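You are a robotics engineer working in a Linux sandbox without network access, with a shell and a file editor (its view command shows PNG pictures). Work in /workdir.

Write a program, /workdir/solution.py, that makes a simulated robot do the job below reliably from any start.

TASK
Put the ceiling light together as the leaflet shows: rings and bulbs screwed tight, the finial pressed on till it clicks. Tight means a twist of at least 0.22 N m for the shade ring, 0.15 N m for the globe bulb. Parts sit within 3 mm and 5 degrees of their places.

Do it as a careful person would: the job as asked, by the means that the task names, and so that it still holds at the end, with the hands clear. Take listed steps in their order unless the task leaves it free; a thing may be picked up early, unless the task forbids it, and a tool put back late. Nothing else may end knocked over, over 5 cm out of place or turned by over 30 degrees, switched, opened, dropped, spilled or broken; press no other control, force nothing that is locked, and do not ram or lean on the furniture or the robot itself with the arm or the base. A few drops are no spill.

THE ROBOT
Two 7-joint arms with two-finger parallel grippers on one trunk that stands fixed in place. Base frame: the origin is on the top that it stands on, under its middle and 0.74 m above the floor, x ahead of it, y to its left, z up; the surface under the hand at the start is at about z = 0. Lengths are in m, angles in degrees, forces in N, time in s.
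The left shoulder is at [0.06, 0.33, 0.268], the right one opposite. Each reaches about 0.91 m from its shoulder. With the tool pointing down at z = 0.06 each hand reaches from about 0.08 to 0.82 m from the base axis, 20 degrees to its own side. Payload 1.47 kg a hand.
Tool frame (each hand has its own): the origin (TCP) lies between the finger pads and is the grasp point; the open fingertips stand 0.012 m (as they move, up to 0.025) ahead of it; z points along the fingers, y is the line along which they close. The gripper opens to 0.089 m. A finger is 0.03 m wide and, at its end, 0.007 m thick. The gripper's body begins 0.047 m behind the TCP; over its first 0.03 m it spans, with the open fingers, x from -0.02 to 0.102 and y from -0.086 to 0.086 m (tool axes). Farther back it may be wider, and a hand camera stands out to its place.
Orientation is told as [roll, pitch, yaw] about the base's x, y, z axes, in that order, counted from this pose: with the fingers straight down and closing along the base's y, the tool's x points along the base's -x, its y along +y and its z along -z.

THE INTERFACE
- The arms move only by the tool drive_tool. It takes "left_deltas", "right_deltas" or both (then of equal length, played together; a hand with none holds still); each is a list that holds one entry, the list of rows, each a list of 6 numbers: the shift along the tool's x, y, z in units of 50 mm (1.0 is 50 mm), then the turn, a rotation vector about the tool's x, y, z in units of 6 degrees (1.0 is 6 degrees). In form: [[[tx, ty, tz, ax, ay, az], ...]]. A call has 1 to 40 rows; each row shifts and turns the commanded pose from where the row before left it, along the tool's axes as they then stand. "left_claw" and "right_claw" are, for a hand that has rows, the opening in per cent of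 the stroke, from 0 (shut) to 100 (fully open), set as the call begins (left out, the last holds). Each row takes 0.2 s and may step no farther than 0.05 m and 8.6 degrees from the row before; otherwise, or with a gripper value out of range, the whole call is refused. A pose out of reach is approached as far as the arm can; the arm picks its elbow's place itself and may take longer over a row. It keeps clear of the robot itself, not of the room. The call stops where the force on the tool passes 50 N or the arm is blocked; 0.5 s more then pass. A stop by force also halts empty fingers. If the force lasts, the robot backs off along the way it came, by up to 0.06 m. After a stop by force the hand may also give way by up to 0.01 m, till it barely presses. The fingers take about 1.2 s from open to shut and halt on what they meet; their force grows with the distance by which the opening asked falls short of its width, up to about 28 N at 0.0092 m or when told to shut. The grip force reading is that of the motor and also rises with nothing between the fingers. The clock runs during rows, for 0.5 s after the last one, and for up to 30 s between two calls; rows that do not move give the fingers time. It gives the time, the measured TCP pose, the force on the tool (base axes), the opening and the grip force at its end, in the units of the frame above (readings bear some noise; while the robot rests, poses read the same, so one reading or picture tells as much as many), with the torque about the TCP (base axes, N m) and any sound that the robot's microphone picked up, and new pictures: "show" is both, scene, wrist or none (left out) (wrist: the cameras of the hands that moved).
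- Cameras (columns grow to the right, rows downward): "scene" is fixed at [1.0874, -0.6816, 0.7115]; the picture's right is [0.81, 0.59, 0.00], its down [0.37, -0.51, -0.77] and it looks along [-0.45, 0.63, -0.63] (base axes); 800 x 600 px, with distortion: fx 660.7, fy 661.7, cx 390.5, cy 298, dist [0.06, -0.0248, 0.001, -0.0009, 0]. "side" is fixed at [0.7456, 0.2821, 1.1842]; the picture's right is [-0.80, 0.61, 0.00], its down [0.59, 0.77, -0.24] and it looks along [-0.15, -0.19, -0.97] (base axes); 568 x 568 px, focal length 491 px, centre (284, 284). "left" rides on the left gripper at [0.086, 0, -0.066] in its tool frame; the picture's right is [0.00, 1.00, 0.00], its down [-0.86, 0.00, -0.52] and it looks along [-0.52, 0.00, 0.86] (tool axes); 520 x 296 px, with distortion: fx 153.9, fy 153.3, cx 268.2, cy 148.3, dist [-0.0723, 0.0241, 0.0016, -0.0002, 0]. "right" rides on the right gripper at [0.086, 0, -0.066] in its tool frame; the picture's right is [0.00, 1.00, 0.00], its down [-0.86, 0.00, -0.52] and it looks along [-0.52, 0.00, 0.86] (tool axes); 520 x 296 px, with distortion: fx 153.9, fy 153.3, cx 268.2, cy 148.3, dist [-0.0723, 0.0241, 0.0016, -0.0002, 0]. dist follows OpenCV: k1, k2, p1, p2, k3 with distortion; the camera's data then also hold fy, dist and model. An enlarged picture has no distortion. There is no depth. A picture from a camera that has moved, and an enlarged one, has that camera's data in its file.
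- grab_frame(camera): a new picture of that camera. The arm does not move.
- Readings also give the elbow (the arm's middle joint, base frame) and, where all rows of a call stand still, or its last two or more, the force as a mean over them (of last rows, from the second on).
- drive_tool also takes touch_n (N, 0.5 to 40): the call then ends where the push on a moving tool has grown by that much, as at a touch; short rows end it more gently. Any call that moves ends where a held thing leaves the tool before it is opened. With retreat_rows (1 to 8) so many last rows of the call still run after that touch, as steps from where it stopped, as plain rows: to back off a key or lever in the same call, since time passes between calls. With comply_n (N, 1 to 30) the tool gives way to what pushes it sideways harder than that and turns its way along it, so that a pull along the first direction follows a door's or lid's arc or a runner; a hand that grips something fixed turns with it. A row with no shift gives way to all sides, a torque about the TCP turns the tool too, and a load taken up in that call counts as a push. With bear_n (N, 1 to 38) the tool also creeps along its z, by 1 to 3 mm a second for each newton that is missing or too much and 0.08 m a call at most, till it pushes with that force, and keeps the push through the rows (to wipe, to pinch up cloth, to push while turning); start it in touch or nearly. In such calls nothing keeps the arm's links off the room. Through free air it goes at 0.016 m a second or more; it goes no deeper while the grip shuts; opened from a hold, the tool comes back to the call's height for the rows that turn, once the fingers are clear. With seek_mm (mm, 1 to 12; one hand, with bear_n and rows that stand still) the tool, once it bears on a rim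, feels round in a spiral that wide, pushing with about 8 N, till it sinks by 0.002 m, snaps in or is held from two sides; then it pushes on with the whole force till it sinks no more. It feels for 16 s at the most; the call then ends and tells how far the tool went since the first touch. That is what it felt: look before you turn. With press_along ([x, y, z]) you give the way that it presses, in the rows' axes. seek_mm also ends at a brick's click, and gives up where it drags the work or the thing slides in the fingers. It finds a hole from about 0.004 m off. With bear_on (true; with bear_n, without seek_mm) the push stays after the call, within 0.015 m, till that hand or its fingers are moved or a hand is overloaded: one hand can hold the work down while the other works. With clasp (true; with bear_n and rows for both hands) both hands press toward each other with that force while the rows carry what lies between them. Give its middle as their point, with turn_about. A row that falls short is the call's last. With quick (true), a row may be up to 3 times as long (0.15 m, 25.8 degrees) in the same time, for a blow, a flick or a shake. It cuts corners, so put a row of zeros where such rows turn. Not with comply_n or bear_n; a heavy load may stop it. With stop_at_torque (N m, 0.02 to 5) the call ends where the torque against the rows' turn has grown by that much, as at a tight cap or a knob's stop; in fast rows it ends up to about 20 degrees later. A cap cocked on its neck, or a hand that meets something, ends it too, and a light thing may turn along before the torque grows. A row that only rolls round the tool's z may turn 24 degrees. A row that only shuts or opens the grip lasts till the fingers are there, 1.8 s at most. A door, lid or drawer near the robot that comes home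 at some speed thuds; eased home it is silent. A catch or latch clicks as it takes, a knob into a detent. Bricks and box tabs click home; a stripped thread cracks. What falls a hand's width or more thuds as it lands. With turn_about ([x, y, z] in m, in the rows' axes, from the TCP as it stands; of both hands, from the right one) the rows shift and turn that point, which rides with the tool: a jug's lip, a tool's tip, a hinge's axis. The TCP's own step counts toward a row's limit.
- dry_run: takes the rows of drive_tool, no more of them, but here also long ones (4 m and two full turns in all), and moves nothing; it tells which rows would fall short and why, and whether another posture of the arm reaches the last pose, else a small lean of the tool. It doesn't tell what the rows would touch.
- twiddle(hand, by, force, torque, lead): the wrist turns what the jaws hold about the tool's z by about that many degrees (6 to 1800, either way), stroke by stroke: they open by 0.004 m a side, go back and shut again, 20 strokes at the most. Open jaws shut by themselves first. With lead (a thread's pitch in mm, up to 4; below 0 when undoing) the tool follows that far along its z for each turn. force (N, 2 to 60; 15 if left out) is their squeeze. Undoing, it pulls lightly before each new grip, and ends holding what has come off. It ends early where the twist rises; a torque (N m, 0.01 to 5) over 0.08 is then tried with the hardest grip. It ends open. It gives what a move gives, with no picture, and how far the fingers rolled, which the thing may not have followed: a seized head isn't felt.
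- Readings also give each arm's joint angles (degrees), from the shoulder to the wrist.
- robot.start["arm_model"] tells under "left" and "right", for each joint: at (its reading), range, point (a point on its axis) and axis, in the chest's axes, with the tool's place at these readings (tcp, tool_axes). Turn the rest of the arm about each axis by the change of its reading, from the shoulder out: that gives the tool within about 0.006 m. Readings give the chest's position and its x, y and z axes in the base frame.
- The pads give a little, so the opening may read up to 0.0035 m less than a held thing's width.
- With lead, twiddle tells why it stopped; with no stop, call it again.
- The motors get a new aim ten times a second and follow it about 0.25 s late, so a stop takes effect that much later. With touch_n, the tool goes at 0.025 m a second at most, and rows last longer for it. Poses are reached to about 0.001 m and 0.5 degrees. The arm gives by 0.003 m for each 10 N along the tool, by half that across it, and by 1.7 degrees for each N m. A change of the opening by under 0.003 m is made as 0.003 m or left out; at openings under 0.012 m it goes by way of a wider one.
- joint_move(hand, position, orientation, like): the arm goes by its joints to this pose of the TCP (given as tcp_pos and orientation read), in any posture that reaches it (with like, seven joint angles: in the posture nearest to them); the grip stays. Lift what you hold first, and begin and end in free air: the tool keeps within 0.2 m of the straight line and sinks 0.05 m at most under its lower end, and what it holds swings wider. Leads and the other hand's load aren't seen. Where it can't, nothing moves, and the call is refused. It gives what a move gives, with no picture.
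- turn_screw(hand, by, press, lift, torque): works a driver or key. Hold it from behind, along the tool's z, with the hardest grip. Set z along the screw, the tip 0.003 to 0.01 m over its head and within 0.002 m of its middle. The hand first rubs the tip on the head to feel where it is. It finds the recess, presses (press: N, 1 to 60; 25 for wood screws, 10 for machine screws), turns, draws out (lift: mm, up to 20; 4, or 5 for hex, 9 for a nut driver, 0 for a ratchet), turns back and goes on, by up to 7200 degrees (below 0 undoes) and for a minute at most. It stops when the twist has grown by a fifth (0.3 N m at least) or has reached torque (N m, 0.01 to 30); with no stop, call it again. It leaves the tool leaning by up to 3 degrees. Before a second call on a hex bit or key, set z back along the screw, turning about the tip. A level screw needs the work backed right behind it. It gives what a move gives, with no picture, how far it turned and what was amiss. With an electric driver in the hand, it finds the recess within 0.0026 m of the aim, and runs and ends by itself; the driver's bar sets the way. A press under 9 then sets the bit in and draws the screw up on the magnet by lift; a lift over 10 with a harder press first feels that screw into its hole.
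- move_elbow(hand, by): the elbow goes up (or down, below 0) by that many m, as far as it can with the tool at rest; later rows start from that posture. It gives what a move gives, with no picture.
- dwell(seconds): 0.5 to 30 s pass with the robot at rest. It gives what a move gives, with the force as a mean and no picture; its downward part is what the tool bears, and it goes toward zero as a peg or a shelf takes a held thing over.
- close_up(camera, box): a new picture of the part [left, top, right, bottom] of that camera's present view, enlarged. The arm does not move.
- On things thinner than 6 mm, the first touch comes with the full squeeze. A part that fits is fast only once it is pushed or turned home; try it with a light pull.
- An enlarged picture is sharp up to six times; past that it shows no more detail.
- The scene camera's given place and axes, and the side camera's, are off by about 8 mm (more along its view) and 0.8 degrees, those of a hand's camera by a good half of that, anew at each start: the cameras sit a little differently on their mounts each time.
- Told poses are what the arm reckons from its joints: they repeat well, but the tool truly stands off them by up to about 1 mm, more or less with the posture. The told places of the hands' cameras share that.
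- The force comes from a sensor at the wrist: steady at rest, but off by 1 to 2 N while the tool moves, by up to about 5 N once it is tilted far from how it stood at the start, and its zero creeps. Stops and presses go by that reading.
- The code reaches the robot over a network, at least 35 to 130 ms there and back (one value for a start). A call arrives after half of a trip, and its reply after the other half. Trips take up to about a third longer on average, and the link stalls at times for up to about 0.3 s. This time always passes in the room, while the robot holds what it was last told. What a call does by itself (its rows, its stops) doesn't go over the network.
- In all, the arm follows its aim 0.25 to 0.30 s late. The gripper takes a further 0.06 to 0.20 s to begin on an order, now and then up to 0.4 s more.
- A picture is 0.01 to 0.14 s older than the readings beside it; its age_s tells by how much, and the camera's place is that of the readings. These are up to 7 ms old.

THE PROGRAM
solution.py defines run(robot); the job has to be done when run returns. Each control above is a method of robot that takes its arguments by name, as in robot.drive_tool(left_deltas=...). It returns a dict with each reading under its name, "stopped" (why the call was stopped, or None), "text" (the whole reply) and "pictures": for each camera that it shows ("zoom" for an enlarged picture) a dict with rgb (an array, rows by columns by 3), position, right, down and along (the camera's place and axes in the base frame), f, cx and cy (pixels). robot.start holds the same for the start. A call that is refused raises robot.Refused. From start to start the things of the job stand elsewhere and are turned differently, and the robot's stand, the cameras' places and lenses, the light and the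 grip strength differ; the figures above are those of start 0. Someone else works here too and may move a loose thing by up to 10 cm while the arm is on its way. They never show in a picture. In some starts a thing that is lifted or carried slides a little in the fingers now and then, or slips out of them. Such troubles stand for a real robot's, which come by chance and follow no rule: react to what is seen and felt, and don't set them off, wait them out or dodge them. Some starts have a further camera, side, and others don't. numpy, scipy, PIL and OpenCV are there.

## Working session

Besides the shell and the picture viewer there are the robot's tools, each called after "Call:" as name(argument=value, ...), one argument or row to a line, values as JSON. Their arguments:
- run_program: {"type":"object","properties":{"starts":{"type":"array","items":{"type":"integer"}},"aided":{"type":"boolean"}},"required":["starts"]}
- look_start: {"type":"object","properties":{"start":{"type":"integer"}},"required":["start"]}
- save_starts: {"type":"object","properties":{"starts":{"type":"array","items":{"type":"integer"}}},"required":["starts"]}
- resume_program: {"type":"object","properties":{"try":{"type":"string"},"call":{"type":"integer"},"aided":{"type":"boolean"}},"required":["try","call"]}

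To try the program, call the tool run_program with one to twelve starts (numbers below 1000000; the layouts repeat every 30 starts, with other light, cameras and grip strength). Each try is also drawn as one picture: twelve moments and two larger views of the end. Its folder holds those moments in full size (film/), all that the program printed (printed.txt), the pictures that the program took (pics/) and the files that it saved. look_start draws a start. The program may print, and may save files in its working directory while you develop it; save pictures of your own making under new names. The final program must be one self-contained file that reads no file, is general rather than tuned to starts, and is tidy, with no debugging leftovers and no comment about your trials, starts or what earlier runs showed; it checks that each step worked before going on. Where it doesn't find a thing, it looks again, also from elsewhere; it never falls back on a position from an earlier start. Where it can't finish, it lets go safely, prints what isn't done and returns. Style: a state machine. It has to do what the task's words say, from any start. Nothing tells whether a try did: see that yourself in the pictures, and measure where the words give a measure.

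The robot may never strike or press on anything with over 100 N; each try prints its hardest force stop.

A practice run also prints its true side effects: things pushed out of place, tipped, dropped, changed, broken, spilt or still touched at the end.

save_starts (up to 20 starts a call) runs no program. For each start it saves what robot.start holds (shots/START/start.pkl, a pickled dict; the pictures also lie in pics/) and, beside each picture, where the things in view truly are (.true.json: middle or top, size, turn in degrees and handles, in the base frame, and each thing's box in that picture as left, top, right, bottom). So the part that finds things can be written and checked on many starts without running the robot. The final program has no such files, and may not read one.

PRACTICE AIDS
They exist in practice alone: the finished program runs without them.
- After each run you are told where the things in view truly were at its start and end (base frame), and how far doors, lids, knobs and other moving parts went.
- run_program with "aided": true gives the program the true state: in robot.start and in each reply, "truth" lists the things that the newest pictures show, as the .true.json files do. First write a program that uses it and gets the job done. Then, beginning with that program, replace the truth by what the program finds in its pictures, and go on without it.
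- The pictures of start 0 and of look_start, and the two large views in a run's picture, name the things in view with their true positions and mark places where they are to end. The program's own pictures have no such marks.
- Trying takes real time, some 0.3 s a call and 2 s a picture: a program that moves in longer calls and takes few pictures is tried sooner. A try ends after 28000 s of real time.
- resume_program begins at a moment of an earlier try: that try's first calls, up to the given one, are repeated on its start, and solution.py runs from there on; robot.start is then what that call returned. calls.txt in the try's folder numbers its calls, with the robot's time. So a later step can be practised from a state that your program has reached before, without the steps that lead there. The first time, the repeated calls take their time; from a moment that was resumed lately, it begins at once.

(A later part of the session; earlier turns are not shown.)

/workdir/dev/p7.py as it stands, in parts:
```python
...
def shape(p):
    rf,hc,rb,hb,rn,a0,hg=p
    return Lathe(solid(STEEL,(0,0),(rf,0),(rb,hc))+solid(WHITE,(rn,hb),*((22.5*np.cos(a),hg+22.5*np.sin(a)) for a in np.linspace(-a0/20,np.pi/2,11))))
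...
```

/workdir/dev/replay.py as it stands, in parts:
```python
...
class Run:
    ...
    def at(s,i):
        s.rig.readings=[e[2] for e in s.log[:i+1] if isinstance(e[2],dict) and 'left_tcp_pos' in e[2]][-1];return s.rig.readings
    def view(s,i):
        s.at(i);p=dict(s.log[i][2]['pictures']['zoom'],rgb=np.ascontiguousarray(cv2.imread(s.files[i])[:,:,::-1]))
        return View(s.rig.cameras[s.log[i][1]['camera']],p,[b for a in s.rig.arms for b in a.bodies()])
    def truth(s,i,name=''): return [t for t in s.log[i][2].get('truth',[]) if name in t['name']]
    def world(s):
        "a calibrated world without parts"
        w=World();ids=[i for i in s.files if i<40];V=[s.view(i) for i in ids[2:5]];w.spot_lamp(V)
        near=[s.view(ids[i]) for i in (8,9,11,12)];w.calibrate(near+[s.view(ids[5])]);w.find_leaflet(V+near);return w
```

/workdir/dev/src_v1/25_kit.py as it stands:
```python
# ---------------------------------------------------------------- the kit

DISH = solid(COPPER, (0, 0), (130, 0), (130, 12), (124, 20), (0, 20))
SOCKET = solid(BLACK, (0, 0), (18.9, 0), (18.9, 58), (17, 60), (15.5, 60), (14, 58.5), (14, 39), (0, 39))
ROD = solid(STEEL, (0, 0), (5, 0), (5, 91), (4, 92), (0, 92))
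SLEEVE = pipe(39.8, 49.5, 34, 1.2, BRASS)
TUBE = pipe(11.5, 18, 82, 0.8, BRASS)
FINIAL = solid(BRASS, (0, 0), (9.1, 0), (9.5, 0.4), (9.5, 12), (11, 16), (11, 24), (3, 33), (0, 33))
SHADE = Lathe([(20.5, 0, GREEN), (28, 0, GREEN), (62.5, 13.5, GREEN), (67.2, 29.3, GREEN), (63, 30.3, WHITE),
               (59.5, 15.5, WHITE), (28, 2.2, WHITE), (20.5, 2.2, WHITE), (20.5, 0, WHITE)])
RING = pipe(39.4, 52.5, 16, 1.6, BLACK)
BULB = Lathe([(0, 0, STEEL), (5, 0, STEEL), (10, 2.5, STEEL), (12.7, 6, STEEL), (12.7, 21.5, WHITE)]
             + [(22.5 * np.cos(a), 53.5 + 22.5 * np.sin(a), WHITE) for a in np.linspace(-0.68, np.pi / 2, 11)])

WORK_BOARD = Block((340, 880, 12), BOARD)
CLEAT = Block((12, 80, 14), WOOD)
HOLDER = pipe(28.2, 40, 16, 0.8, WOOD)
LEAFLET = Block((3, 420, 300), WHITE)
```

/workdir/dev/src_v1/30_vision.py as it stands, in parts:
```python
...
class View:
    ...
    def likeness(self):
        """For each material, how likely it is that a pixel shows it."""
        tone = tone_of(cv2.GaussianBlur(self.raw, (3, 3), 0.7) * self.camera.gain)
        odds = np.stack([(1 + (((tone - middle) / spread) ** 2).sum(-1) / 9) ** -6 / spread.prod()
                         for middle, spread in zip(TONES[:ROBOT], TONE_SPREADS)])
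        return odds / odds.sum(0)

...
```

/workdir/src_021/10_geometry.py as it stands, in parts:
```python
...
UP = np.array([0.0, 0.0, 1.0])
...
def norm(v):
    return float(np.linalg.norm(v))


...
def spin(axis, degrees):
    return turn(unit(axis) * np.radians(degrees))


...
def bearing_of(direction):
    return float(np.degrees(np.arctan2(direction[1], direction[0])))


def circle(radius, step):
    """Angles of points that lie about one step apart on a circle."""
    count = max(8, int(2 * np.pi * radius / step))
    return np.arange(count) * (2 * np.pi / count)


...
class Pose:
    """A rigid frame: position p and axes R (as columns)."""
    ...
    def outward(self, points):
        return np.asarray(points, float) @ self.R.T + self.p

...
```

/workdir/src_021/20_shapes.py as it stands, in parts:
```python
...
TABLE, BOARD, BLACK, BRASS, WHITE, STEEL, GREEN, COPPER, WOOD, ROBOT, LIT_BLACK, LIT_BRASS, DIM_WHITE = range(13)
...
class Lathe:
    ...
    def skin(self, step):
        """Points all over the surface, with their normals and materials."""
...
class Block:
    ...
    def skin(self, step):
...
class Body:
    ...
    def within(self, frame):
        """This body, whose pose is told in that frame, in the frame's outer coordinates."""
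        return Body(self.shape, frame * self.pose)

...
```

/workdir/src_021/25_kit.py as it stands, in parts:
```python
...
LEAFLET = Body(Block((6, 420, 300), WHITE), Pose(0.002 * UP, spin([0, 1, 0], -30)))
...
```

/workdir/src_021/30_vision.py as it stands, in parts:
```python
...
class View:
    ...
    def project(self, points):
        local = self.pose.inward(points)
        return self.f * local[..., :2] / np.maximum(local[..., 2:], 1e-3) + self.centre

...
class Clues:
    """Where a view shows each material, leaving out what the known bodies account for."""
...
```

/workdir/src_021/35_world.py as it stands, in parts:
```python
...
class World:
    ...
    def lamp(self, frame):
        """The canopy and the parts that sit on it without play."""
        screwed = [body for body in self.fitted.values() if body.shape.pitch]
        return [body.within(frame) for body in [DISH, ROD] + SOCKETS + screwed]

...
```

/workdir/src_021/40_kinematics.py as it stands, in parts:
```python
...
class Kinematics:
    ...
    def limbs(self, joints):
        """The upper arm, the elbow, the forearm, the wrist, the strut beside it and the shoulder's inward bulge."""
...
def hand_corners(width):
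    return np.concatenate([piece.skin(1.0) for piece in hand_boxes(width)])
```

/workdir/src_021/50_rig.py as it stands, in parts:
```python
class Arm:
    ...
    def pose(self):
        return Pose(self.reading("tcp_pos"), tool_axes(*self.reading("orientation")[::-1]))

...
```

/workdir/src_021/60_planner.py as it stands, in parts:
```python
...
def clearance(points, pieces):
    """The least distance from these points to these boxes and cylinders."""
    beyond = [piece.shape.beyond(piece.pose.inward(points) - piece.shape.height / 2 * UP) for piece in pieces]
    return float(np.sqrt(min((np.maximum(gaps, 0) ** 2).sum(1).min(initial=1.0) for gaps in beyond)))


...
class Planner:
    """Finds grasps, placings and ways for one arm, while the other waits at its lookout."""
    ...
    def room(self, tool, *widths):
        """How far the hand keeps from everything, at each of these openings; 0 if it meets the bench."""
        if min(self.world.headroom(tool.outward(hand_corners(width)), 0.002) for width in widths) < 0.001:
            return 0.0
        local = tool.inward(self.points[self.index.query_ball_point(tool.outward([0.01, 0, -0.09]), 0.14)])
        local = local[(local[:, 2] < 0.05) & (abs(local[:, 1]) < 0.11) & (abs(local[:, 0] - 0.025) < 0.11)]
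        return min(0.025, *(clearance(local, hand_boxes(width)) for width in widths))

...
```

```bash
cd /workdir && export OMP_NUM_THREADS=1 && cat > tmp/r17.py <<'E'
exec(open('/workdir/dev/replay.py').read());cv2.setNumThreads(1)
r=Run('021_start17');w=r.world()
for i in (138,151,164,177):
    print(r.log[i][2]['text'].split('\n')[0][:300])
    r.at(i);a=r.rig.arms[0];P=Planner(w,a)
    c=a.pose.outward(hand_corners(a.width))
    print(a.joints,'lowest',c[:,2].min()*1000,'room',P.room(a.pose,a.width)*1000,[int(1000*clearance(P.sparse,[l])) for l in a.model.limbs(a.joints)])
print([ (t['name'],t['centre'],t['size'] if 'size' in t else 0) for t in r.truth(136)])
print([(i,r.files[i]) for i in r.files if 130<i<143])
E
python tmp/r17.py; cat src/25_kit.py
```

```text
time: 219.1
[ -4.7  48.2 -20.4  81.6  40.8  61.3  61.7] lowest 11.029843702017335 room 25.0 [37, 155, 232, 310, 280, 58, 33, 26]
time: 239.3
[  -6.3   47.7  -18.1   81.7   39.    60.6 -117.5] lowest 10.819475796808854 room 25.0 [38, 156, 234, 311, 281, 55, 30, 26]
time: 259.2
[-11.9  44.7 -18.6  93.3  69.9  61.3  27.1] lowest 7.565125205419278 room 25.0 [43, 163, 240, 281, 260, 44, 23, 25]
time: 279.1
[ -12.6   44.2  -17.3   93.3   68.7   60.6 -152.2] lowest 8.986023988832976 room 25.0 [44, 164, 241, 282, 260, 43, 22, 25]
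[('socket sleeve', [0.598, 0.111, 0.049], [0.05, 0.05, 0.034]), ('enamel shade', [0.582, -0.374, 0.028], [0.134, 0.134, 0.031]), ('socket sleeve', [0.597, -0.051, 0.049], [0.05, 0.05, 0.034]), ('enamel shade', [0.387, -0.309, 0.028], [0.134, 0.134, 0.031]), ('socket sleeve', [0.456, 0.03, 0.049], [0.05, 0.05, 0.034]), ('enamel shade', [0.467, 0.385, 0.028], [0.134, 0.134, 0.031]), ('stem tube', [0.55, 0.03, 0.073], [0.018, 0.018, 0.082]), ('shade ring', [0.595, 0.325, 0.02], [0.053, 0.053, 0.016]), ('shade ring', [0.595, 0.412, 0.02], [0.053, 0.053, 0.016]), ('shade ring', [0.68, 0.325, 0.02], [0.053, 0.053, 0.016]), ('globe bulb', [0.434, 0.259, 0.031], [0.045, 0.045, 0.076]), ('globe bulb', [0.528, 0.257, 0.031], [0.045, 0.045, 0.076]), ('globe bulb', [0.355, 0.28, 0.019], [0.045, 0.045, 0.076]), ('finial', [0.676, 0.467, 0.023], [0.022, 0.022, 0.033])]
[(132, '/workdir/runs/021_start17/pics/153_zoom.png'), (133, '/workdir/runs/021_start17/pics/154_zoom.png'), (134, '/workdir/runs/021_start17/pics/155_zoom.png'), (136, '/workdir/runs/021_start17/pics/157_zoom.png'), (137, '/workdir/runs/021_start17/pics/158_zoom.png'), (141, '/workdir/runs/021_start17/pics/163_zoom.png'), (142, '/workdir/runs/021_start17/pics/164_zoom.png')]
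# ---------------------------------------------------------------- the kit

DISH = Body(Lathe(solid(COPPER, (0, 0), (130, 0), (130, 12), (124, 20), (0, 20))), Pose())
SOCKET = Lathe(solid(BLACK, (0, 0), (18.9, 0), (18.9, 58), (17, 60), (15.5, 60), (14, 58.5), (14, 39), (0, 39)))
SOCKETS = [Body(SOCKET, Pose(0.094 * heading(angle) + 0.02 * UP)) for angle in (60, 180, 300)]
ROD = Body(Lathe(solid(STEEL, (0, 0), (5, 0), (5, 91), (4, 92), (0, 92))), Pose(0.02 * UP))

WORK_BOARD = Body(Block((340, 880, 12), BOARD), Pose([0.005, 0, -0.012]))
CLEATS = [Body(Block((12, 80, 14), WOOD), Pose(0.138 * heading(angle), spin(UP, angle))) for angle in range(0, 360, 90)]
HOLDERS = [Body(Lathe(pipe(28.2, 40, 16, 0.8, WOOD, WOOD)), Pose([x, 0.205, 0])) for x in (-0.085, 0.015, 0.115)]
LEAFLET = Body(Block((6, 420, 300), WHITE), Pose(0.002 * UP, spin([0, 1, 0], -30)))


class Kind(Lathe):
    """A sort of part. Lengths are given in mm.

    posts: the sockets or the rod that take one each. home: the height of its foot over the post's
    foot when fitted. waist: the height and the width at which it is gripped. lying: its tilt when
    it lies on its side. thread: the pitch, the length that is screwed, and the twist (N m) to apply."""

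    def __init__(self, name, outline, posts, home, waist, lying=None, two_ended=False, thread=(0, 0, 0)):
        super().__init__(outline)
        self.name, self.posts, self.home, self.lying, self.two_ended = name, posts, home * MM, lying, two_ended
        self.waist, self.width = np.array(waist) * MM
        self.pitch, self.thread, self.twist = np.array(thread) * [MM, MM, 1]

    def at_home(self, post):
        return Body(self, post.pose.shifted(self.home * UP))

    def postures(self):
        """The ways in which it can rest over the origin, the upright one first."""
        bearings = range(0, 180 if self.two_ended else 360, 30) if self.lying else []
        axes = [UP] + [heading(bearing, 90 - self.lying) for bearing in bearings]
        bodies = [Body(self, Pose(R=aligning(UP, axis))) for axis in axes]
        return [body.within(Pose(-np.append(body.middle[:2], body.skin(0.003)[:, 2].min()))) for body in bodies]


SLEEVE = Kind("socket sleeve", pipe(39.8, 49.5, 34, 1.2, BRASS, LIT_BRASS), SOCKETS, 0, (22, 49), lying=90,
              two_ended=True)
TUBE = Kind("stem tube", pipe(11.5, 18, 82, 0.8, BRASS, BRASS), [ROD], 0, (62, 17.5), lying=90, two_ended=True)
FINIAL = Kind("finial", solid(BRASS, (0, 0), (9.1, 0), (9.5, 0.4), (9.5, 12), (11, 16))
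              + solid(LIT_BRASS, (11, 24), (3, 33), (0, 33)), [ROD], 82, (20, 21.5), lying=93)
SHADE = Kind("enamel shade", solid(GREEN, (20.5, 0), (28, 0), (62.5, 13.5), (67.2, 29.3))
             + solid(DIM_WHITE, (63, 30.3), (59.5, 15.5), (28, 2.2), (20.5, 2.2), (20.5, 0)),
             SOCKETS, 34, (30, 4.5))
RING = Kind("shade ring", pipe(39.4, 52.5, 16, 1.6, BLACK, LIT_BLACK), SOCKETS, 37, (16, 52.5), two_ended=True,
            thread=(3.0, 9, 0.31))
BULB = Kind("globe bulb", solid(STEEL, (0, 0), (6, 0), (12.6, 5)) + solid(WHITE, (13, 24.3), *(
    (22.5 * np.cos(a), 53.5 + 22.5 * np.sin(a)) for a in np.linspace(-0.68, np.pi / 2, 11))),
    SOCKETS, 39, (53.5, 44.8), lying=78, thread=(3.6, 7, 0.23))
LEAFLET_ORDER = (SLEEVE, TUBE, FINIAL, SHADE, RING, BULB)
```

```bash
cd /workdir && export OMP_NUM_THREADS=1 && python dev/show.py 021 4 10 11 12 13 14 15 16 18 19 | cut -c1-260
```

```text
===== 021_start4 twists 0.36 0.32 0.35 0.2 0.22 0.23
#105 tube r 423,-186,53 t0 l0 f0.8/.95 f1.2/.95 L2.3/.92 L0.7/.88 seek![-0.0007, -0.0018, -0.000 ins1.6 l1 chk0.9,-4.0 t0.0/.72 n4
#130 finial l 688,374,23 t93 l0 f1.2/.72 f0.9/.39! L1.8/.78 L2.5/.52 seek![0.0007, 0.002, -0.0001]' ins-1.8 l95 chk3.0,-4.1 t0.0/.33 n4! press snap chk3.1,-4.7 t0.0/.53 n5
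#309 ring l 635,496,8 t0 l0 fNone/.26! !#309 approach the shade ring doesn't lie as it did found!e ring 635,496,8 e1.4
#466 bulb l 665,234,50 t0 l0 f2.1/.87 f2.6/.85 L1.4/.81 L0.9/.82 ins0.9 l1 TT11:0.22 reg!0.53 chk0.6,0.3 t0.0/.73 n13
#513 bulb l 486,264,31 t78 l50 f1.8/.89 f1.8/.93 L1.3/.38! L1.8/.86 ins0.6 l33 chk0.4,7.6 t0.0/.92 n13
#538 bulb r 596,-52,117 t0 l0 f0.4/.82 f0.2/.83 TT10:0.23 chk0.6,0.5 t0.0/.79 n14 !The light is put together. !cpu 210.302403348 sim 1001.4
===== 021_start10 twists 0.4 0.64 0.46 0.28 0.27 0.2
#56 sleeve r 700,-200,29 t0 l0 f1.3/.81 f1.3/.80 thud! !#64 grasp stopped in row 9 (right hand): the held thing left the tool; the commanded pose is now the measu found!sleeve 700,-177,29 e0.7
#145 finial l 715,449,23 t93 l50 f0.7/.77 f0.9/.78 !#154the left upper arm leant on something, up to 16 N'] !#155the left upper arm leant on something, up to 15 N'] !#156the left upper arm leant on something, up to 18 N'] L0.8/.76 L1.8/.64 ins1.9 l46 chk1.1,-7
#191 shade l 447,394,27 t0 l15 f1.1/.75 fNone/.05! !#191 approach the enamel shade doesn't lie as it did found! shade 475,380,27 e1.3
#206 shade l 475,380,27 t0 l15 f1.7/.73 f1.6/.57 L1.7/.41! L0.8/.64 ins0.0 l13 chk1.5,0.5 t1.0/.70 n6
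#256 shade r 642,-402,27 t0 l15 f0.8/.67 f0.9/.55 !#266stopped in row 8 (right hand): the held thing left the tool; the commanded pose is now the measured one'] !#264 grasp stopped in row 8 (right hand): the held thing left the tool; the commanded pose is now 
#348 ring l 596,325,20 t0 l0 f1.0/.62 f1.6/.72 L0.4/.74 L0.7/.64 seek![-0.0008, 0.0021, -0.0008 ins-1.0 l1 TT4:0.64 chk0.5,-0.3 t0.0/.57 n10
#438 bulb l 666,235,50 t0 l0 f1.5/.84 f1.5/.81 L1.6/.82 L1.2/.59 ins0.5 l1 TT9:0.28 reg!0.52 chk1.1,0.3 t0.0/.88 n12
#554 bulb l 530,245,31 t78 l50 f2.8/.82 f3.8/.85 !#565 carry the globe bulb doesn't show in the fingers found!e bulb 531,246,31 e1.0
#580 bulb l 531,246,31 t78 l50 f2.3/.85 f2.1/.86 L1.6/.69 L2.2/.49! ins0.4 l33 chk0.3,7.2 t0.0/.87 n13
#604 bulb l 600,113,116 t0 l0 f1.9/.77 f1.7/.79 TT7:0.2 chk0.4,0.1 t0.0/.86 n14 !The light is put together. !cpu 228.563171234 sim 1034.5
===== 021_start11 twists 0.47 0.64 0.4 0.22 0.22 0.27
#131 finial l 723,127,23 t93 l20 f1.6/.86 f1.7/.88 L2.1/.72 L2.0/.67 ins1.8 l74 chk3.8,-3.3 t0.0/.35 n4! press snap chk4.2,-6.2 t0.0/.35 n5!
#249 ring l 681,325,20 t0 l0 f0.7/.71 f0.7/.61 L1.4/.77 L0.8/.39! seek![-0.0006, 0.0009, -0.0116 ins0.3 l0 TT3:0.47 chk1.0,-0.0 t0.0/.52 n9
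#387 bulb l 666,235,50 t0 l0 f1.1/.83 f1.4/.69 L1.0/.86 L0.2/.49! ins0.7 l2 TT8:0.22 reg!0.52 chk1.8,1.6 t0.0/.78 n12
#477 bulb l 480,270,31 t78 l38 f2.2/.87 f1.6/.88 L3.4/.43! L2.4/.63 ins0.4 l49 chk0.5,7.4 t0.0/.93 n13
#502 bulb r 592,-51,117 t0 l0 f0.6/.84 f0.5/.88 TT13:0.27 chk0.3,0.6 t0.0/.90 n14 !The light is put together. !cpu 176.342167825 sim 925.9
===== 021_start12 twists 0.31 0.32 0.34 0.23 0.25 0.23
#128 finial l 648,343,23 t93 l50 f1.8/.76 f2.0/.32! L1.3/.81 L1.0/.58 ins2.0 l47 chk0.7,-6.1 t0.0/.45 n4 press snap chk0.3,-2.3 t0.0/.39 n5!
#463 bulb l 615,186,50 t0 l0 f0.7/.85 f0.7/.65 L1.8/.78 L0.9/.67 ins0.8 l1 TT8:0.25 reg!0.50 chk0.5,0.3 t0.0/.74 n13
#530 bulb l 548,65,115 t0 l0 f1.2/.26! f1.1/.69 reg!0.54 TT9:0.23 chk1.3,0.7 t0.0/.72 n14 !The light is put together. !cpu 239.400090325 sim 1024.3
===== 021_start13 twists 0.69 0.33 0.74 0.23 0.25 0.23
#129 finial l 679,558,23 t93 l20 f1.3/.82 f1.0/.82 L0.6/.80 L1.9/.70 ins1.2 l74 reg!0.52 chk0.8,-4.9 t0.0/.44 n4! press snap chk0.8,-1.5 t0.0/.66 n5
#254 ring l 610,565,20 t0 l0 f1.0/.68 f0.8/.59 L1.5/.80 L1.1/.42! ins0.3 l1 TT2:0.69 chk0.4,-0.5 t0.0/.52 n9
#299 ring l 680,427,20 t0 l0 f1.2/.68 f1.0/.60 L1.3/.82 L0.6/.39! ins-0.1 l0 TT9:0.33 chk1.1,-0.7 t0.0/.62 n10
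#393 bulb l 565,336,50 t0 l0 f1.3/.83 f1.1/.16! L1.1/.86 L1.1/.76 ins4.5 l1 L1.8/.83 L0.9/.79 ins0.6 l1 TT7:0.23 chk1.1,0.5 t0.0/.65 n12
#527 bulb r 595,49,117 t0 l0 f0.9/.76 f0.9/.74 TT12:0.23 reg!0.50 chk0.5,0.5 t0.0/.82 n14 !The light is put together. !cpu 231.123130453 sim 976.0
===== 021_start14 twists 0.35 0.67 0.62 0.23 0.28 0.22
#129 finial l 680,413,28 t0 l0 f1.1/.67 f0.8/.28! L1.3/.76 L0.6/.79 ins1.8 l0 chk0.5,-6.7 t0.0/.35 n4! press snap chk0.3,-1.9 t0.0/.45 n5
#339 ring l 674,335,20 t0 l0 f1.6/.71 f2.1/.73 L1.3/.81 L0.5/.67 ins0.3 l0 TT1:0.62 chk0.2,-0.7 t0.0/.44 n11!
#464 bulb r 596,-49,117 t0 l0 f0.7/.78 f0.9/.78 TT15:0.28 reg!0.53 chk0.8,-0.0 t0.0/.68 n13
#512 bulb l 619,212,31 t78 l18 f0.6/.82 f0.6/.83 L1.3/.64 L0.9/.58 seek![0.0008, -0.0018, -0.0001 ins0.3 l77 chk0.5,6.6 t0.0/.88 n13
#538 bulb l 456,33,116 t0 l0 f0.9/.22! f0.6/.72 TT5:0.22 reg!0.52 chk0.6,0.1 t0.0/.74 n14 !The light is put together. !cpu 202.254186777 sim 945.0
===== 021_start15 twists 0.36 0.37 0.61 0.22 0.28 0.2
#128 finial l 673,385,23 t93 l50 f2.0/.82 f1.6/.60 L1.6/.89 L0.8/.78 seek![0.0001, 0.0006, -0.0069] ins0.2 l48 chk0.9,-3.0 t0.0/.63 n4 press snap chk1.6,-2.7 t0.0/.61 n5
#201 shade l 404,399,27 t0 l15 f1.9/.60 f2.4/.44! L1.6/.62 L1.6/.54 ins1.6 l15 chk0.4,1.0 t0.3/.67 n7
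#387 bulb l 430,258,31 t78 l40 f1.9/.86 f2.5/.88 !#398 carry the globe bulb doesn't show in the fingers found!e bulb 431,258,31 e1.0
#509 bulb l 406,-18,117 t0 l0 f1.6/.75 f1.9/.78 reg!0.54 TT11:0.28 chk1.1,0.5 t0.0/.83 n13
#576 bulb r 547,-104,116 t0 l0 f1.1/.74 f1.1/.73 TT5:0.2 reg!0.54 chk0.7,0.7 t0.0/.79 n14 !The light is put together. !cpu 265.837057476 sim 1093.2
===== 021_start16 twists 0.63 0.31 0.39 0.26 0.26 0.22
#128 finial l 632,362,28 t0 l0 f0.4/.38! f0.3/.39! L0.8/.74 L1.8/.75 ins2.1 l1 chk1.0,-5.9 t0.0/.32 n4! press snap chk0.6,-0.9 t0.0/.71 n5
#301 ring l 632,275,20 t0 l0 f0.4/.76 f0.1/.68 L1.7/.77 L1.3/.58 seek![-0.0005, 0.0018, -0.0007 ins-0.1 l2 TT9:0.31 chk0.8,-1.2 t0.0/.60 n10
#452 bulb l 617,185,50 t0 l0 f0.7/.93 f0.6/.71 L1.6/.78 L1.1/.82 ins0.9 l1 TT9:0.26 reg!0.51 chk0.6,-0.5 t0.0/.55 n13
#522 bulb r 550,-102,116 t0 l0 f1.3/.69 f1.3/.70 TT11:0.22 chk0.9,1.0 t0.0/.83 n14 !The light is put together. !cpu 187.703121565 sim 928.8
===== 021_start18 twists 0.3 0.57 0.52 0.26 0.26 0.22
#129 finial l 697,429,23 t93 l50 f2.4/.76 f2.5/.78 L1.9/.72 L2.3/.60 seek![-0.0001, 0.0011, -0.0081 ins1.3 l49 chk0.9,-3.6 t0.0/.35 n4! press snap chk0.2,-0.4 t0.0/.70 n5
#200 shade l 377,374,26 t15 l7 f1.7/.64 f2.1/.58 L2.1/.43! L1.5/.63 ins1.3 l14 chk1.9,0.3 t0.9/.68 n7
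#389 bulb l 665,236,50 t0 l0 f1.5/.89 f1.2/.75 L0.9/.84 L0.4/.46! ins5.5 l1 L0.9/.79 L0.8/.66 ins4.9 l1 L0.8/.86 L0.2/.60 ins0.5 l0 TT13:0.26 chk0.9,0.1 t0.0/.72 n12
#459 bulb l 405,234,33 t76 l30 f2.4/.84 f2.2/.82 L2.2/.45! L2.5/.67 ins0.9 l48 chk0.4,7.1 t0.0/.91 n12
#523 bulb l 499,272,31 t78 l38 f1.9/.78 f2.2/.82 L2.0/.82 L1.8/.49! ins0.1 l51 chk1.3,7.4 t0.0/.77 n13
#548 bulb l 598,113,117 t0 l0 f0.8/.63 f0.4/.70 TT5:0.22 chk0.4,0.6 t0.0/.82 n14 !The light is put together. !cpu 227.98003839 sim 1021.8
===== 021_start19 twists 0.45 0.44 0.65 0.26 0.23 0.28
#56 sleeve r 615,-97,29 t0 l0 f1.2/.83 f1.3/.78 thud! !#64 grasp stopped in row 9 (right hand): the held thing left the tool; the commanded pose is now the measu found!sleeve 615,-98,29 e0.5
#122 tube r 374,-137,53 t0 l0 f1.2/.92 f1.5/.95 L1.3/.82 L0.6/.94 seek![-0.0009, -0.0021, -0.000 ins-0.0 l0 chk0.6,-5.1 t0.0/.75 n4
#147 finial l 673,433,23 t93 l10 f1.8/.78 f1.8/.69 L2.4/.51 L4.2/.67 ins1.7 l85 chk1.1,-7.0 t0.0/.31 n4! press snap chk0.2,0.0 t0.0/.76 n5
#366 ring l 567,550,8 t0 l0 f2.2/.61 f3.0/.68 L1.5/.67 L1.1/.46! ins0.6 l1 TT2:0.65 chk0.2,-0.1 t0.0/.59 n11
#560 bulb l 565,283,31 t78 l50 f1.8/.85 f1.8/.77 L2.1/.41! L0.6/.63 ins2.2 l35 chk1.3,8.1 t0.0/.69 n13
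#584 bulb l 547,160,117 t0 l0 f1.7/.76 f1.4/.75 TT13:0.28 chk0.5,0.2 t0.0/.74 n14 !The light is put together. !cpu 256.06138324 sim 1038.5
```

```bash
cd /workdir && export OMP_NUM_THREADS=1 && cat > dev/leaf.py <<'E'
"""leaf.py RUN: how far the leaflet truly moved, least modelled gap, hardest force"""
exec(open('/workdir/dev/replay.py').read());cv2.setNumThreads(1)
import glob
for d in sorted(glob.glob(f'/workdir/runs/{sys.argv[1]}_start*')):
    r=Run(d.split('/')[-1]);L=[t for e in r.log if isinstance(e[2],dict) for t in e[2].get('truth') or [] if t['name']=='light leaflet']
    c=np.array([t['centre'] for t in L]);F=max(norm(e[2][h+'_ft_force']) for e in r.log if isinstance(e[2],dict) and 'left_ft_force' in e[2] for h in('left','right'))
    ref=sum(isinstance(e[2],str) for e in r.log)
    t=L[0];b=LEAFLET.within(Pose(R=spin(UP,(t.get('turn') or t.get('yaw'))-90)));b=b.within(Pose((c[0]-b.middle)*[1,1,0]));S=b.skin(0.006);S=S[S[:,2]>.15]
    g=min(clearance(S,a.model.limbs(np.array(e[2][a.side+'_joint angles']))) for e in r.log[::2] if isinstance(e[2],dict) and 'left_ft_force' in e[2] for a in r.rig.arms)
    print(d[-11:],'moved',np.round((c[-1]-c[0])*1000),'gap %.0f'%(g*1000),'maxF %.0f'%F,'refused',ref)
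E
python dev/leaf.py 021
```

```text
021_start10 moved [0. 0. 0.] gap 0 maxF 21 refused 0
021_start11 moved [0. 0. 0.] gap 23 maxF 14 refused 0
021_start12 moved [0. 0. 0.] gap 0 maxF 14 refused 0
021_start13 moved [0. 0. 0.] gap 0 maxF 21 refused 0
021_start14 moved [0. 0. 0.] gap 8 maxF 20 refused 0
021_start15 moved [0. 0. 0.] gap 8 maxF 28 refused 0
021_start16 moved [0. 0. 0.] gap 14 maxF 15 refused 0
021_start17 moved [0. 0. 0.] gap 7 maxF 3 refused 0
021_start18 moved [0. 0. 0.] gap 0 maxF 21 refused 0
021_start19 moved [0. 0. 0.] gap 0 maxF 26 refused 0
/021_start4 moved [0. 0. 0.] gap 0 maxF 12 refused 0
/021_start6 moved [0. 0. 0.] gap 0 maxF 6 refused 0
```

```bash
cd /workdir && export OMP_NUM_THREADS=1 && cat > tmp/r10.py <<'E'
exec(open('/workdir/dev/replay.py').read());cv2.setNumThreads(1)
for n in (10,12,13,18,19,4,6):
    r=Run(f'021_start{n}');w=r.world()
    L=[(i,t) for i,e in enumerate(r.log) if isinstance(e[2],dict) for t in e[2].get('truth') or [] if t['name']=='light leaflet']
    print(n,'seen at',[i for i,t in L][-3:],L[0][1]['centre'],L[-1][1]['centre'],'mine',w.leaflet[0].middle*1000, {k:v for k,v in L[0][1].items() if k in('turn','yaw','size')},bearing_of(w.leaflet[0].pose.R[:,0]))
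    S=w.leaflet[0].skin(0.005);S=S[S[:,2]>.15];k=0
    for i,e in enumerate(r.log):
        if e[0]=='close_up' or isinstance(e[2],str): continue
        for a in r.rig.arms:
            q=np.array(e[2][a.side+'_joint angles']);g=[int(1000*clearance(S,[l])) for l in a.model.limbs(q)]
            if (min(g)<4 and k<3) or (n==10 and 150<i<158 and a.side=='left'): k+=1;print('  ',i,e[0],a.side,q,g,'LEANT'*('leant' in e[2]['text']))
E
python tmp/r10.py
```

```text
10 seen at [492, 493, 494] [0.233, 0.043, 0.133] [0.233, 0.043, 0.133] mine [250.23 -73.5  131.9 ] {'size': [0.42, 0.193, 0.265], 'yaw': 90.0} 0.155483851744462
   151 drive_tool left [  8.1  55.8  -3.7  67.  -48.4  74.6 120. ] [142, 184, 258, 389, 351, 99, 74, 62] 
   154 drive_tool left [  8.2  60.1  -4.3  65.6 -48.4  72.6 122.1] [138, 179, 251, 383, 342, 99, 72, 59] LEANT
   155 drive_tool left [  8.3  60.1  -4.4  65.6 -48.5  72.5 122.2] [138, 178, 251, 383, 342, 99, 72, 59] LEANT
   156 drive_tool left [  8.5  47.2  -3.2  63.7 -47.3  83.2 111.5] [149, 195, 271, 423, 372, 99, 78, 69] LEANT
12 seen at [515, 516, 517] [0.171, 0.015, 0.133] [0.171, 0.015, 0.133] mine [188.84  13.85 131.9 ] {'size': [0.42, 0.193, 0.265], 'yaw': 87.0} -3.3748754628720876
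13 seen at [511, 512, 513] [0.225, 0.065, 0.133] [0.225, 0.065, 0.133] mine [243.3   65.68 131.9 ] {'size': [0.42, 0.193, 0.265], 'yaw': 93.0} 2.7752725592481107
18 seen at [3, 115, 116] [0.194, 0.01, 0.133] [0.194, 0.01, 0.133] mine [212.46   6.49 131.9 ] {'size': [0.42, 0.193, 0.265], 'yaw': 87.0} -2.522823544980236
19 seen at [204, 210, 211] [0.177, 0.007, 0.133] [0.177, 0.007, 0.133] mine [194.58   6.82 131.9 ] {'size': [0.42, 0.193, 0.265], 'yaw': 90.0} 0.15420122947321577
4 seen at [109, 115, 116] [0.217, 0.012, 0.133] [0.217, 0.012, 0.133] mine [234.32  13.32 131.9 ] {'size': [0.42, 0.193, 0.265], 'yaw': 96.0} 5.902522416218149
6 seen at [1, 2, 3] [0.204, 0.045, 0.133] [0.204, 0.045, 0.133] mine [221.87  48.14 131.9 ] {'size': [0.42, 0.193, 0.265], 'yaw': 99.0} 8.800748259148246
```

```bash
cd /workdir && export OMP_NUM_THREADS=1 && sed -i 's/(c\[0\]-b.middle)\*\[1,1,0\]/(c[0]+[.0175,0,0]-b.middle)*[1,1,0]/' dev/leaf.py && cat dev/replay.py && cat src/30_vision.py
```

```text
"""Replay helpers: views of a recorded run."""
exec(open('/workdir/dev/lib.py').read())
class Run:
    class Refused(Exception): pass
    def __init__(s,name):
        s.d=f'/workdir/runs/{name}/';s.log=pickle.load(open(s.d+'log.pkl','rb'))
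        s.files=dict(zip([i for i,e in enumerate(s.log) if e[0]=='close_up'],sorted(glob.glob(s.d+'pics/*zoom.png'),key=lambda f:int(os.path.basename(f).split('_')[0]))))
        s.start=dict(s.log[0][2],pictures={n:loadpic(s.d+f'pics/000_{n}.png') for n in ('left','right','scene')})
        s.rig=Rig(s)
    def at(s,i):
        s.rig.readings=[e[2] for e in s.log[:i+1] if isinstance(e[2],dict) and 'left_tcp_pos' in e[2]][-1];return s.rig.readings
    def view(s,i):
        s.at(i);p=dict(s.log[i][2]['pictures']['zoom'],rgb=np.ascontiguousarray(cv2.imread(s.files[i])[:,:,::-1]))
        return View(s.rig.cameras[s.log[i][1]['camera']],p,[b for a in s.rig.arms for b in a.bodies()])
    def truth(s,i,name=''): return [t for t in s.log[i][2].get('truth',[]) if name in t['name']]
    def world(s):
        "a calibrated world without parts"
        w=World();ids=[i for i in s.files if i<40];V=[s.view(i) for i in ids[2:5]];w.spot_lamp(V)
        near=[s.view(ids[i]) for i in (8,9,11,12)];w.calibrate(near+[s.view(ids[5])]);w.find_leaflet(V+near);return w
# ---------------------------------------------------------------- pictures

# For each material under white light: log brightness, log red/blue and log green/red, then their spreads.
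TONES, TONE_SPREADS = np.split(np.array([
    [4.85, 0.42, -0.09, 0.22, 0.07, 0.03],  # TABLE
    [4.42, 0.33, -0.07, 0.25, 0.07, 0.03],  # BOARD
    [3.46, 0.03, -0.02, 0.45, 0.14, 0.07],  # BLACK
    [4.00, 1.35, -0.33, 0.60, 0.28, 0.09],  # BRASS
    [5.20, 0.07, 0.01, 0.22, 0.13, 0.06],  # WHITE
    [4.40, 0.08, -0.03, 0.38, 0.10, 0.05],  # STEEL
    [3.80, -0.15, 0.52, 0.40, 0.20, 0.18],  # GREEN
    [4.30, 0.80, -0.34, 0.28, 0.09, 0.04],  # COPPER
    [4.42, 0.59, -0.18, 0.30, 0.10, 0.05],  # WOOD
    [3.60, 0.05, -0.02, 0.40, 0.10, 0.05],  # ROBOT
    [3.98, 0.01, -0.02, 0.45, 0.14, 0.07],  # LIT_BLACK
    [4.70, 1.15, -0.28, 0.60, 0.28, 0.09],  # LIT_BRASS
    [4.75, -0.03, 0.07, 0.22, 0.13, 0.06],  # DIM_WHITE
], np.float32), 2, axis=1)
EDGE_SCALE = np.array([0.75, 0.2, 0.12])


def tone_of(rgb):
    red, green, blue = np.moveaxis(rgb + np.float32(6), -1, 0)
    return np.log(np.stack([(red + green + blue) / 3, red / blue, green / red], -1))


def colour_of(tone):
    shares = np.exp(np.stack([0 * tone[..., 0], tone[..., 2], -tone[..., 1]], -1))
    return np.exp(tone[..., :1]) * shares / shares.mean(-1, keepdims=True) - 6


def camera_pose(picture):
    axes = np.array([picture["right"], picture["down"], picture["along"]]).T
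    return Pose(picture["position"], Rotation.from_matrix(axes).as_matrix())


class Camera:
    """A camera's lens, with what has been learnt about its mount and its colour cast."""

    def __init__(self, name, picture):
        self.name = name
        self.size = np.array(picture["rgb"].shape[1::-1])
        self.matrix = np.array([[picture["f"], 0, picture["cx"]],
                                [0, picture.get("fy", picture["f"]), picture["cy"]], [0, 0, 1]], float)
        self.distortion = np.array(picture.get("dist", np.zeros(5)), float)
        self.mount_error = Pose()
        self.mount_spread = np.array([4, 4, 7, 9, 9, 9]) * (1.5e-3 if name == "scene" else 1e-3)
        self.gain = np.ones(3, np.float32)


class View:
    """One picture without distortion; blinds are the robot's own bodies as they stood in it."""

    def __init__(self, camera, picture, blinds):
        self.camera, self.told = camera, camera_pose(picture)
        self.raw = np.ascontiguousarray(picture["rgb"], np.uint8)
        self.f, self.centre = float(picture["f"]), np.array([picture["cx"], picture["cy"]], float) - 0.5
        self.size = np.array(self.raw.shape[1::-1])
        self.slack = 0.002
        self.blinds = [body for body in blinds if self.may_show(body)]

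    @property
    def pose(self):
        return self.told * self.camera.mount_error

    def project(self, points):
        local = self.pose.inward(points)
        return self.f * local[..., :2] / np.maximum(local[..., 2:], 1e-3) + self.centre

    def rays(self, pixels):
        flat = (np.asarray(pixels, float) - self.centre) / self.f
        return unit(np.concatenate([flat, np.ones_like(flat[..., :1])], -1)) @ self.pose.R.T

    def holds(self, pixels, margin=0):
        return ((pixels >= margin) & (pixels <= self.size - 1 - margin)).all(-1)

    def scale_at(self, point):
        """Pixels per metre."""
        return self.f / max(self.pose.inward(point)[2], 0.02)

    def may_show(self, body):
        x, y, z = self.pose.inward(body.middle)
        slopes = np.concatenate([self.centre, self.size - self.centre]) / self.f
        return bool(((np.array([-x, -y, x, y]) - slopes * z) / np.hypot(1, slopes) < body.shape.reach).all())

    def colours(self, pixels):
        grid = np.asarray(pixels, np.float32).reshape(len(pixels), -1, 2)
        found = cv2.remap(self.raw, grid, None, cv2.INTER_LINEAR, borderMode=cv2.BORDER_REPLICATE)
        return found.reshape(pixels.shape[:-1] + (3,)) * self.camera.gain

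    def grid(self, stride):
        return np.stack(np.meshgrid(*(np.arange(0, n, stride) for n in self.size)), -1).astype(float)

    def expected(self, pixels, bodies):
        """What each pixel should show: the distance, the material and the body's index."""
        hits = first_hits(self.pose.p, self.rays(pixels.reshape(-1, 2)), list(bodies) + self.blinds)
        return [found.reshape(pixels.shape[:-1]) for found in hits]


class Edges:
    """The colour edges of one body in one view, sought within reach (m) of where they should be."""

    def __init__(self, view, body, others, reach):
        self.view, self.scale = view, view.scale_at(body.middle)
        local, tangent = body.shape.contour(body.pose.inward(view.pose.p),
                                            max(2.5 / self.scale, body.shape.reach / 25))
        pixels = view.project(body.pose.outward(local))
        run = unit(view.project(body.pose.outward(local + 1e-4 * tangent)) - pixels)
        normal = run[:, ::-1] * [1, -1]
        sides = np.array([-1.0, 1.0, -3.0, 3.0])[:, None, None]
        _, material, owner = view.expected(pixels + sides * normal, [body] + others)
        contrast = (TONES[material[1]] - TONES[material[0]]) / EDGE_SCALE
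        black_on_black = (PLAIN[material[:2]] == BLACK).all(0) & (owner[0] != owner[1])
        keep = (view.holds(pixels, 3) & (owner[:2] == 0).any(0) & (material != ROBOT).all(0)
                & (np.linalg.norm(contrast, axis=1) > 0.6) & ~black_on_black)
        self.local, self.normal = local[keep], normal[keep]
        self.found, self.strength = pixels[keep], np.zeros(keep.sum())
        if keep.any():
            self._search(run[keep], contrast[keep], int(np.clip(reach * self.scale, 3, 70)))

    def _search(self, run, contrast, reach, blur=1.3):
        offsets = np.arange(-reach - 5, reach + 6)
        grid = (self.found[:, None, None] + offsets[:, None, None] * self.normal[:, None, None]
                + np.array([-1.5, -0.5, 0.5, 1.5])[:, None] * run[:, None, None])
        colour = self.view.colours(grid).mean(2)
        share = np.einsum("nkc,nc->nk", tone_of(colour) / EDGE_SCALE, contrast / (contrast ** 2).sum(1)[:, None])
        rise = gaussian_filter1d(share, blur, axis=1, order=1, mode="nearest") * blur * 3.2
        peaks = (rise >= np.roll(rise, 1, 1)) & (rise > np.roll(rise, -1, 1)) & (abs(offsets) <= reach)
        merit = peaks * np.minimum(rise, 0.9) * (1 - 0.45 * abs(offsets) / reach)
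        best, rows = np.clip(merit.argmax(1), 5, len(offsets) - 6), np.arange(len(colour))
        self.strength = (peaks * rise)[rows, best]
        window = colour[rows[:, None], best[:, None] + np.arange(-5, 6)]
        jump = window[:, 7:9].mean(1) - window[:, 2:4].mean(1)
        jump -= 0.6 * jump.mean(1, keepdims=True)
        slope = gaussian_filter1d(np.einsum("nkc,nc->nk", window, jump), 0.9, axis=1, order=1, mode="nearest")
        top = 3 + slope[:, 3:8].argmax(1)
        left, middle, right = (slope[rows, top + k] for k in (-1, 0, 1))
        fine = np.clip(0.5 * (right - left) / np.maximum(2 * middle - left - right, 1e-6), -0.5, 0.5)
        self.found = self.found + (offsets[best] + top - 5 + fine)[:, None] * self.normal

    def misses(self, pose):
        """With the body at this pose, how many pixels each edge lies from the edge that was found."""
        return ((self.view.project(pose.outward(self.local)) - self.found) * self.normal).sum(1)


Fit = collections.namedtuple("Fit", "numbers bodies shifts support edges")


def fit_edges(build, spread, views, others, reaches):
    """Adjust the numbers that build() turns into bodies till their edges match the views.

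    spread tells how far each number may be from zero, reaches (mm) how far each round looks for
    the edges. Each view may shift by its slack. The support is the share of the edges in sight
    that were found in place."""
    count = len(spread)
    scale = np.concatenate([spread, np.repeat([view.slack for view in views], 3)])
    x = np.zeros(len(scale))
    around = [[body for body in others if view.may_show(body)] for view in views]

    def unpack(scaled):
        numbers, shifts = np.split(scaled * scale, [count])
        return numbers, build(numbers), shifts.reshape(-1, 3)

    def misses(scaled):
        _, built, shifts = unpack(scaled)
        return np.concatenate([e.misses(built[k].pose.shifted(shifts[v])) for v, k, e in edges])

    for reach in np.array(reaches) * MM:
        (_, bodies, offsets), edges = unpack(x), []
        for v, view in enumerate(views):
            seen = [body.within(Pose(offsets[v])) for body in bodies]
            edges += [(v, k, Edges(view, body, seen[:k] + seen[k + 1:] + around[v], reach))
                      for k, body in enumerate(seen) if view.may_show(body)]
        trust = np.clip(np.concatenate([[]] + [e.strength for _, _, e in edges]) * 2.5 - 0.5, 0, 1)
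        if (trust > 0.2).sum() < 10:
            return Fit(*unpack(x), 0.0, len(trust))
        weight = np.concatenate([np.full(len(e.local), 60 / max(len(e.local), 60)) for _, _, e in edges])
        wide = np.concatenate([np.full(len(e.local), reach * e.scale) for _, _, e in edges])
        in_view = np.eye(len(views))[np.concatenate([np.full(len(e.local), v) for v, _, e in edges])]
        start = misses(x)
        ways = block_diag(np.eye(count), np.tile(np.eye(3), len(views)))
        slopes = np.stack([(misses(x + 1e-3 * way) - start) / 1e-3 for way in ways], 1)
        per_view = in_view[:, :, None] * slopes[:, None, count:]
        jacobian = np.hstack([slopes[:, :count], per_view.reshape(len(start), -1)])
        change = np.zeros(len(x))
        for tolerance in (1.0, 0.5, 0.35, 0.25, 0.18, 0.12, 0.12):
            miss = (start + jacobian @ change) / np.maximum(tolerance * wide, 1.0)
            weighted = jacobian.T * (0.5 * weight * trust / (1 + miss ** 2) ** 2)
            change = -np.linalg.solve(weighted @ jacobian + np.eye(len(x)), weighted @ start + x)
        x = x + change
        in_place = (abs(misses(x)) < np.maximum(1.3, 0.4 * wide)) & (trust > 0.2)
    return Fit(*unpack(x), float(weight @ in_place / (weight.sum() + 5)), len(in_place))


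def refine(body, views, others, reaches=(8, 4, 2, 1), shift=0.006, swing=0.25):
    """The body moved to where the views show it, and that fit."""
    fit = fit_edges(lambda x: [body.nudged(x[:3], x[3:])], [*np.broadcast_to(shift, 3), *np.broadcast_to(swing, 3)],
                    [view for view in views if view.may_show(body)], others, reaches)
    return fit.bodies[0], fit


class Clues:
    """Where a view shows each material, leaving out what the known bodies account for."""

    STRIDE = 3

    def __init__(self, view, known):
        self.view = view
        tone = tone_of(cv2.GaussianBlur(view.raw, (3, 3), 0.7) * view.camera.gain)
        odds = np.stack([(1 + (((tone - middle) / spread) ** 2).sum(-1) / 9) ** -6 / spread.prod()
                         for middle, spread in zip(TONES[:ROBOT], TONE_SPREADS)])
        self.likeness = odds / odds.sum(0)
        self.depth, material, _ = view.expected(view.grid(self.STRIDE), [b for b in known if view.may_show(b)])
        self.known = PLAIN[material]

    def lookup(self, points, materials):
        """Whether each point can be judged in this view, and how much it looks like its material."""
        pixels = self.view.project(points)
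        x, y = np.moveaxis(np.clip(pixels + 0.5, 0, self.view.size - 1).astype(int), -1, 0)
        cell = y // self.STRIDE, x // self.STRIDE
        in_front = self.depth[cell] > np.linalg.norm(points - self.view.pose.p, axis=-1) - 0.012
        telling = self.view.holds(pixels) & in_front & (self.known[cell] != materials) & (self.known[cell] != ROBOT)
        return telling, self.likeness[materials, y, x]


def evidence(body, shifts, clues, samples=24, halo=0.7):
    """For each shift of the body, how much the views speak for it: its colours on it, and not around it."""
    points, normals, materials = body.shape.skin(body.shape.reach / 10)
    points, normals = body.pose.outward(points), normals @ body.pose.R.T
    chosen = np.flatnonzero(normals[:, 2] > -0.3)
    chosen = chosen[(np.arange(1, samples + 1) * 0.618 % 1 * len(chosen)).astype(int)]
    around = body.middle + cylindrical(1.4 * body.shape.reach, circle(1, 1), 0.0)
    total = np.zeros(len(shifts))
    for clue in clues:
        middles = body.middle + shifts
        seen = np.flatnonzero(clue.view.holds(clue.view.project(middles), -clue.view.f * body.shape.reach / 0.3))
        facing = np.maximum(unit(clue.view.pose.p - middles[seen]) @ normals[chosen].T, 0)
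        telling, likeness = clue.lookup(shifts[seen, None] + points[chosen], materials[chosen])
        spill = np.multiply(*clue.lookup(shifts[seen, None] + around, np.bincount(materials[chosen]).argmax()))
        gain = likeness - 0.3 - halo * spill.mean(1, keepdims=True)
        total[seen] += (facing * telling * gain).mean(1) / 0.35
    return total


def ground_grid(low, high, step):
    return np.stack(np.meshgrid(*(np.arange(a, b, step) for a, b in zip(low, high)), 0.0), -1).reshape(-1, 3)


def laid_on(places, bodies):
    """The places, raised onto whatever lies uppermost there."""
    eye = places.mean(0) + 30 * UP
    rays = unit(places - eye)
    return places + np.outer(np.maximum(eye[2] + first_hits(eye, rays, bodies)[0] * rays[:, 2], 0), UP)


def likely_spots(postures, places, clues):
    """Yields, best first, spots where the colours suit a body: each as its postures there, best first."""
    reach = postures[0].shape.reach
    rough = np.max([evidence(body, places, clues, 8) for body in postures[:2]], axis=0)
    places = places[np.argsort(-rough)[:2000]]
    scores = np.max([evidence(body, places, clues) for body in postures[::2]], axis=0)
    while scores.max() > 0.15:
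        best = places[scores.argmax()]
        near = best + reach * ground_grid((-0.8, -0.8), (0.85, 0.85), 0.1)
        fine = np.stack([evidence(body, near, clues, 120, halo=0) for body in postures])
        yield [postures[k].within(Pose(near[fine[k].argmax()])) for k in np.argsort(-fine.max(1))]
        scores[np.linalg.norm((places - best)[:, :2], axis=1) < reach] = -1
```

```bash
cd /workdir && export OMP_NUM_THREADS=1 && cat > tmp/l10.py <<'E'
exec(open('/workdir/dev/replay.py').read());cv2.setNumThreads(1)
r=Run('021_start10');w=r.world();ids=[i for i in r.files if i<40]
V=[r.view(ids[i]) for i in (2,3,4,8,9,11,12,0,1)];ims=[]
for v in V:
    c=Clues(v,w.lamp(w.frame)+w.fixtures)
    im=np.clip(v.raw*v.camera.gain,0,255).astype(np.uint8).copy()
    for p in v.project(w.leaflet[0].skin(0.03)):
        if abs(p).max()<5000: cv2.circle(im,tuple(int(x) for x in p),2,(255,0,0),-1)
    like=np.stack([c.likeness[WHITE]*255]*3,-1).astype(np.uint8)
    like[cv2.resize((c.known==ROBOT).astype(np.uint8),like.shape[1::-1],interpolation=cv2.INTER_NEAREST)>0,2]=160
    ims.append(np.vstack([cv2.resize(x,(400,260)) for x in (im,like)]))
cv2.imwrite('tmp/a.png',np.vstack([np.hstack(ims[:4]),np.hstack(ims[4:8])])[:,:,::-1])
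E
python tmp/l10.py
```

```text
(no output)
```

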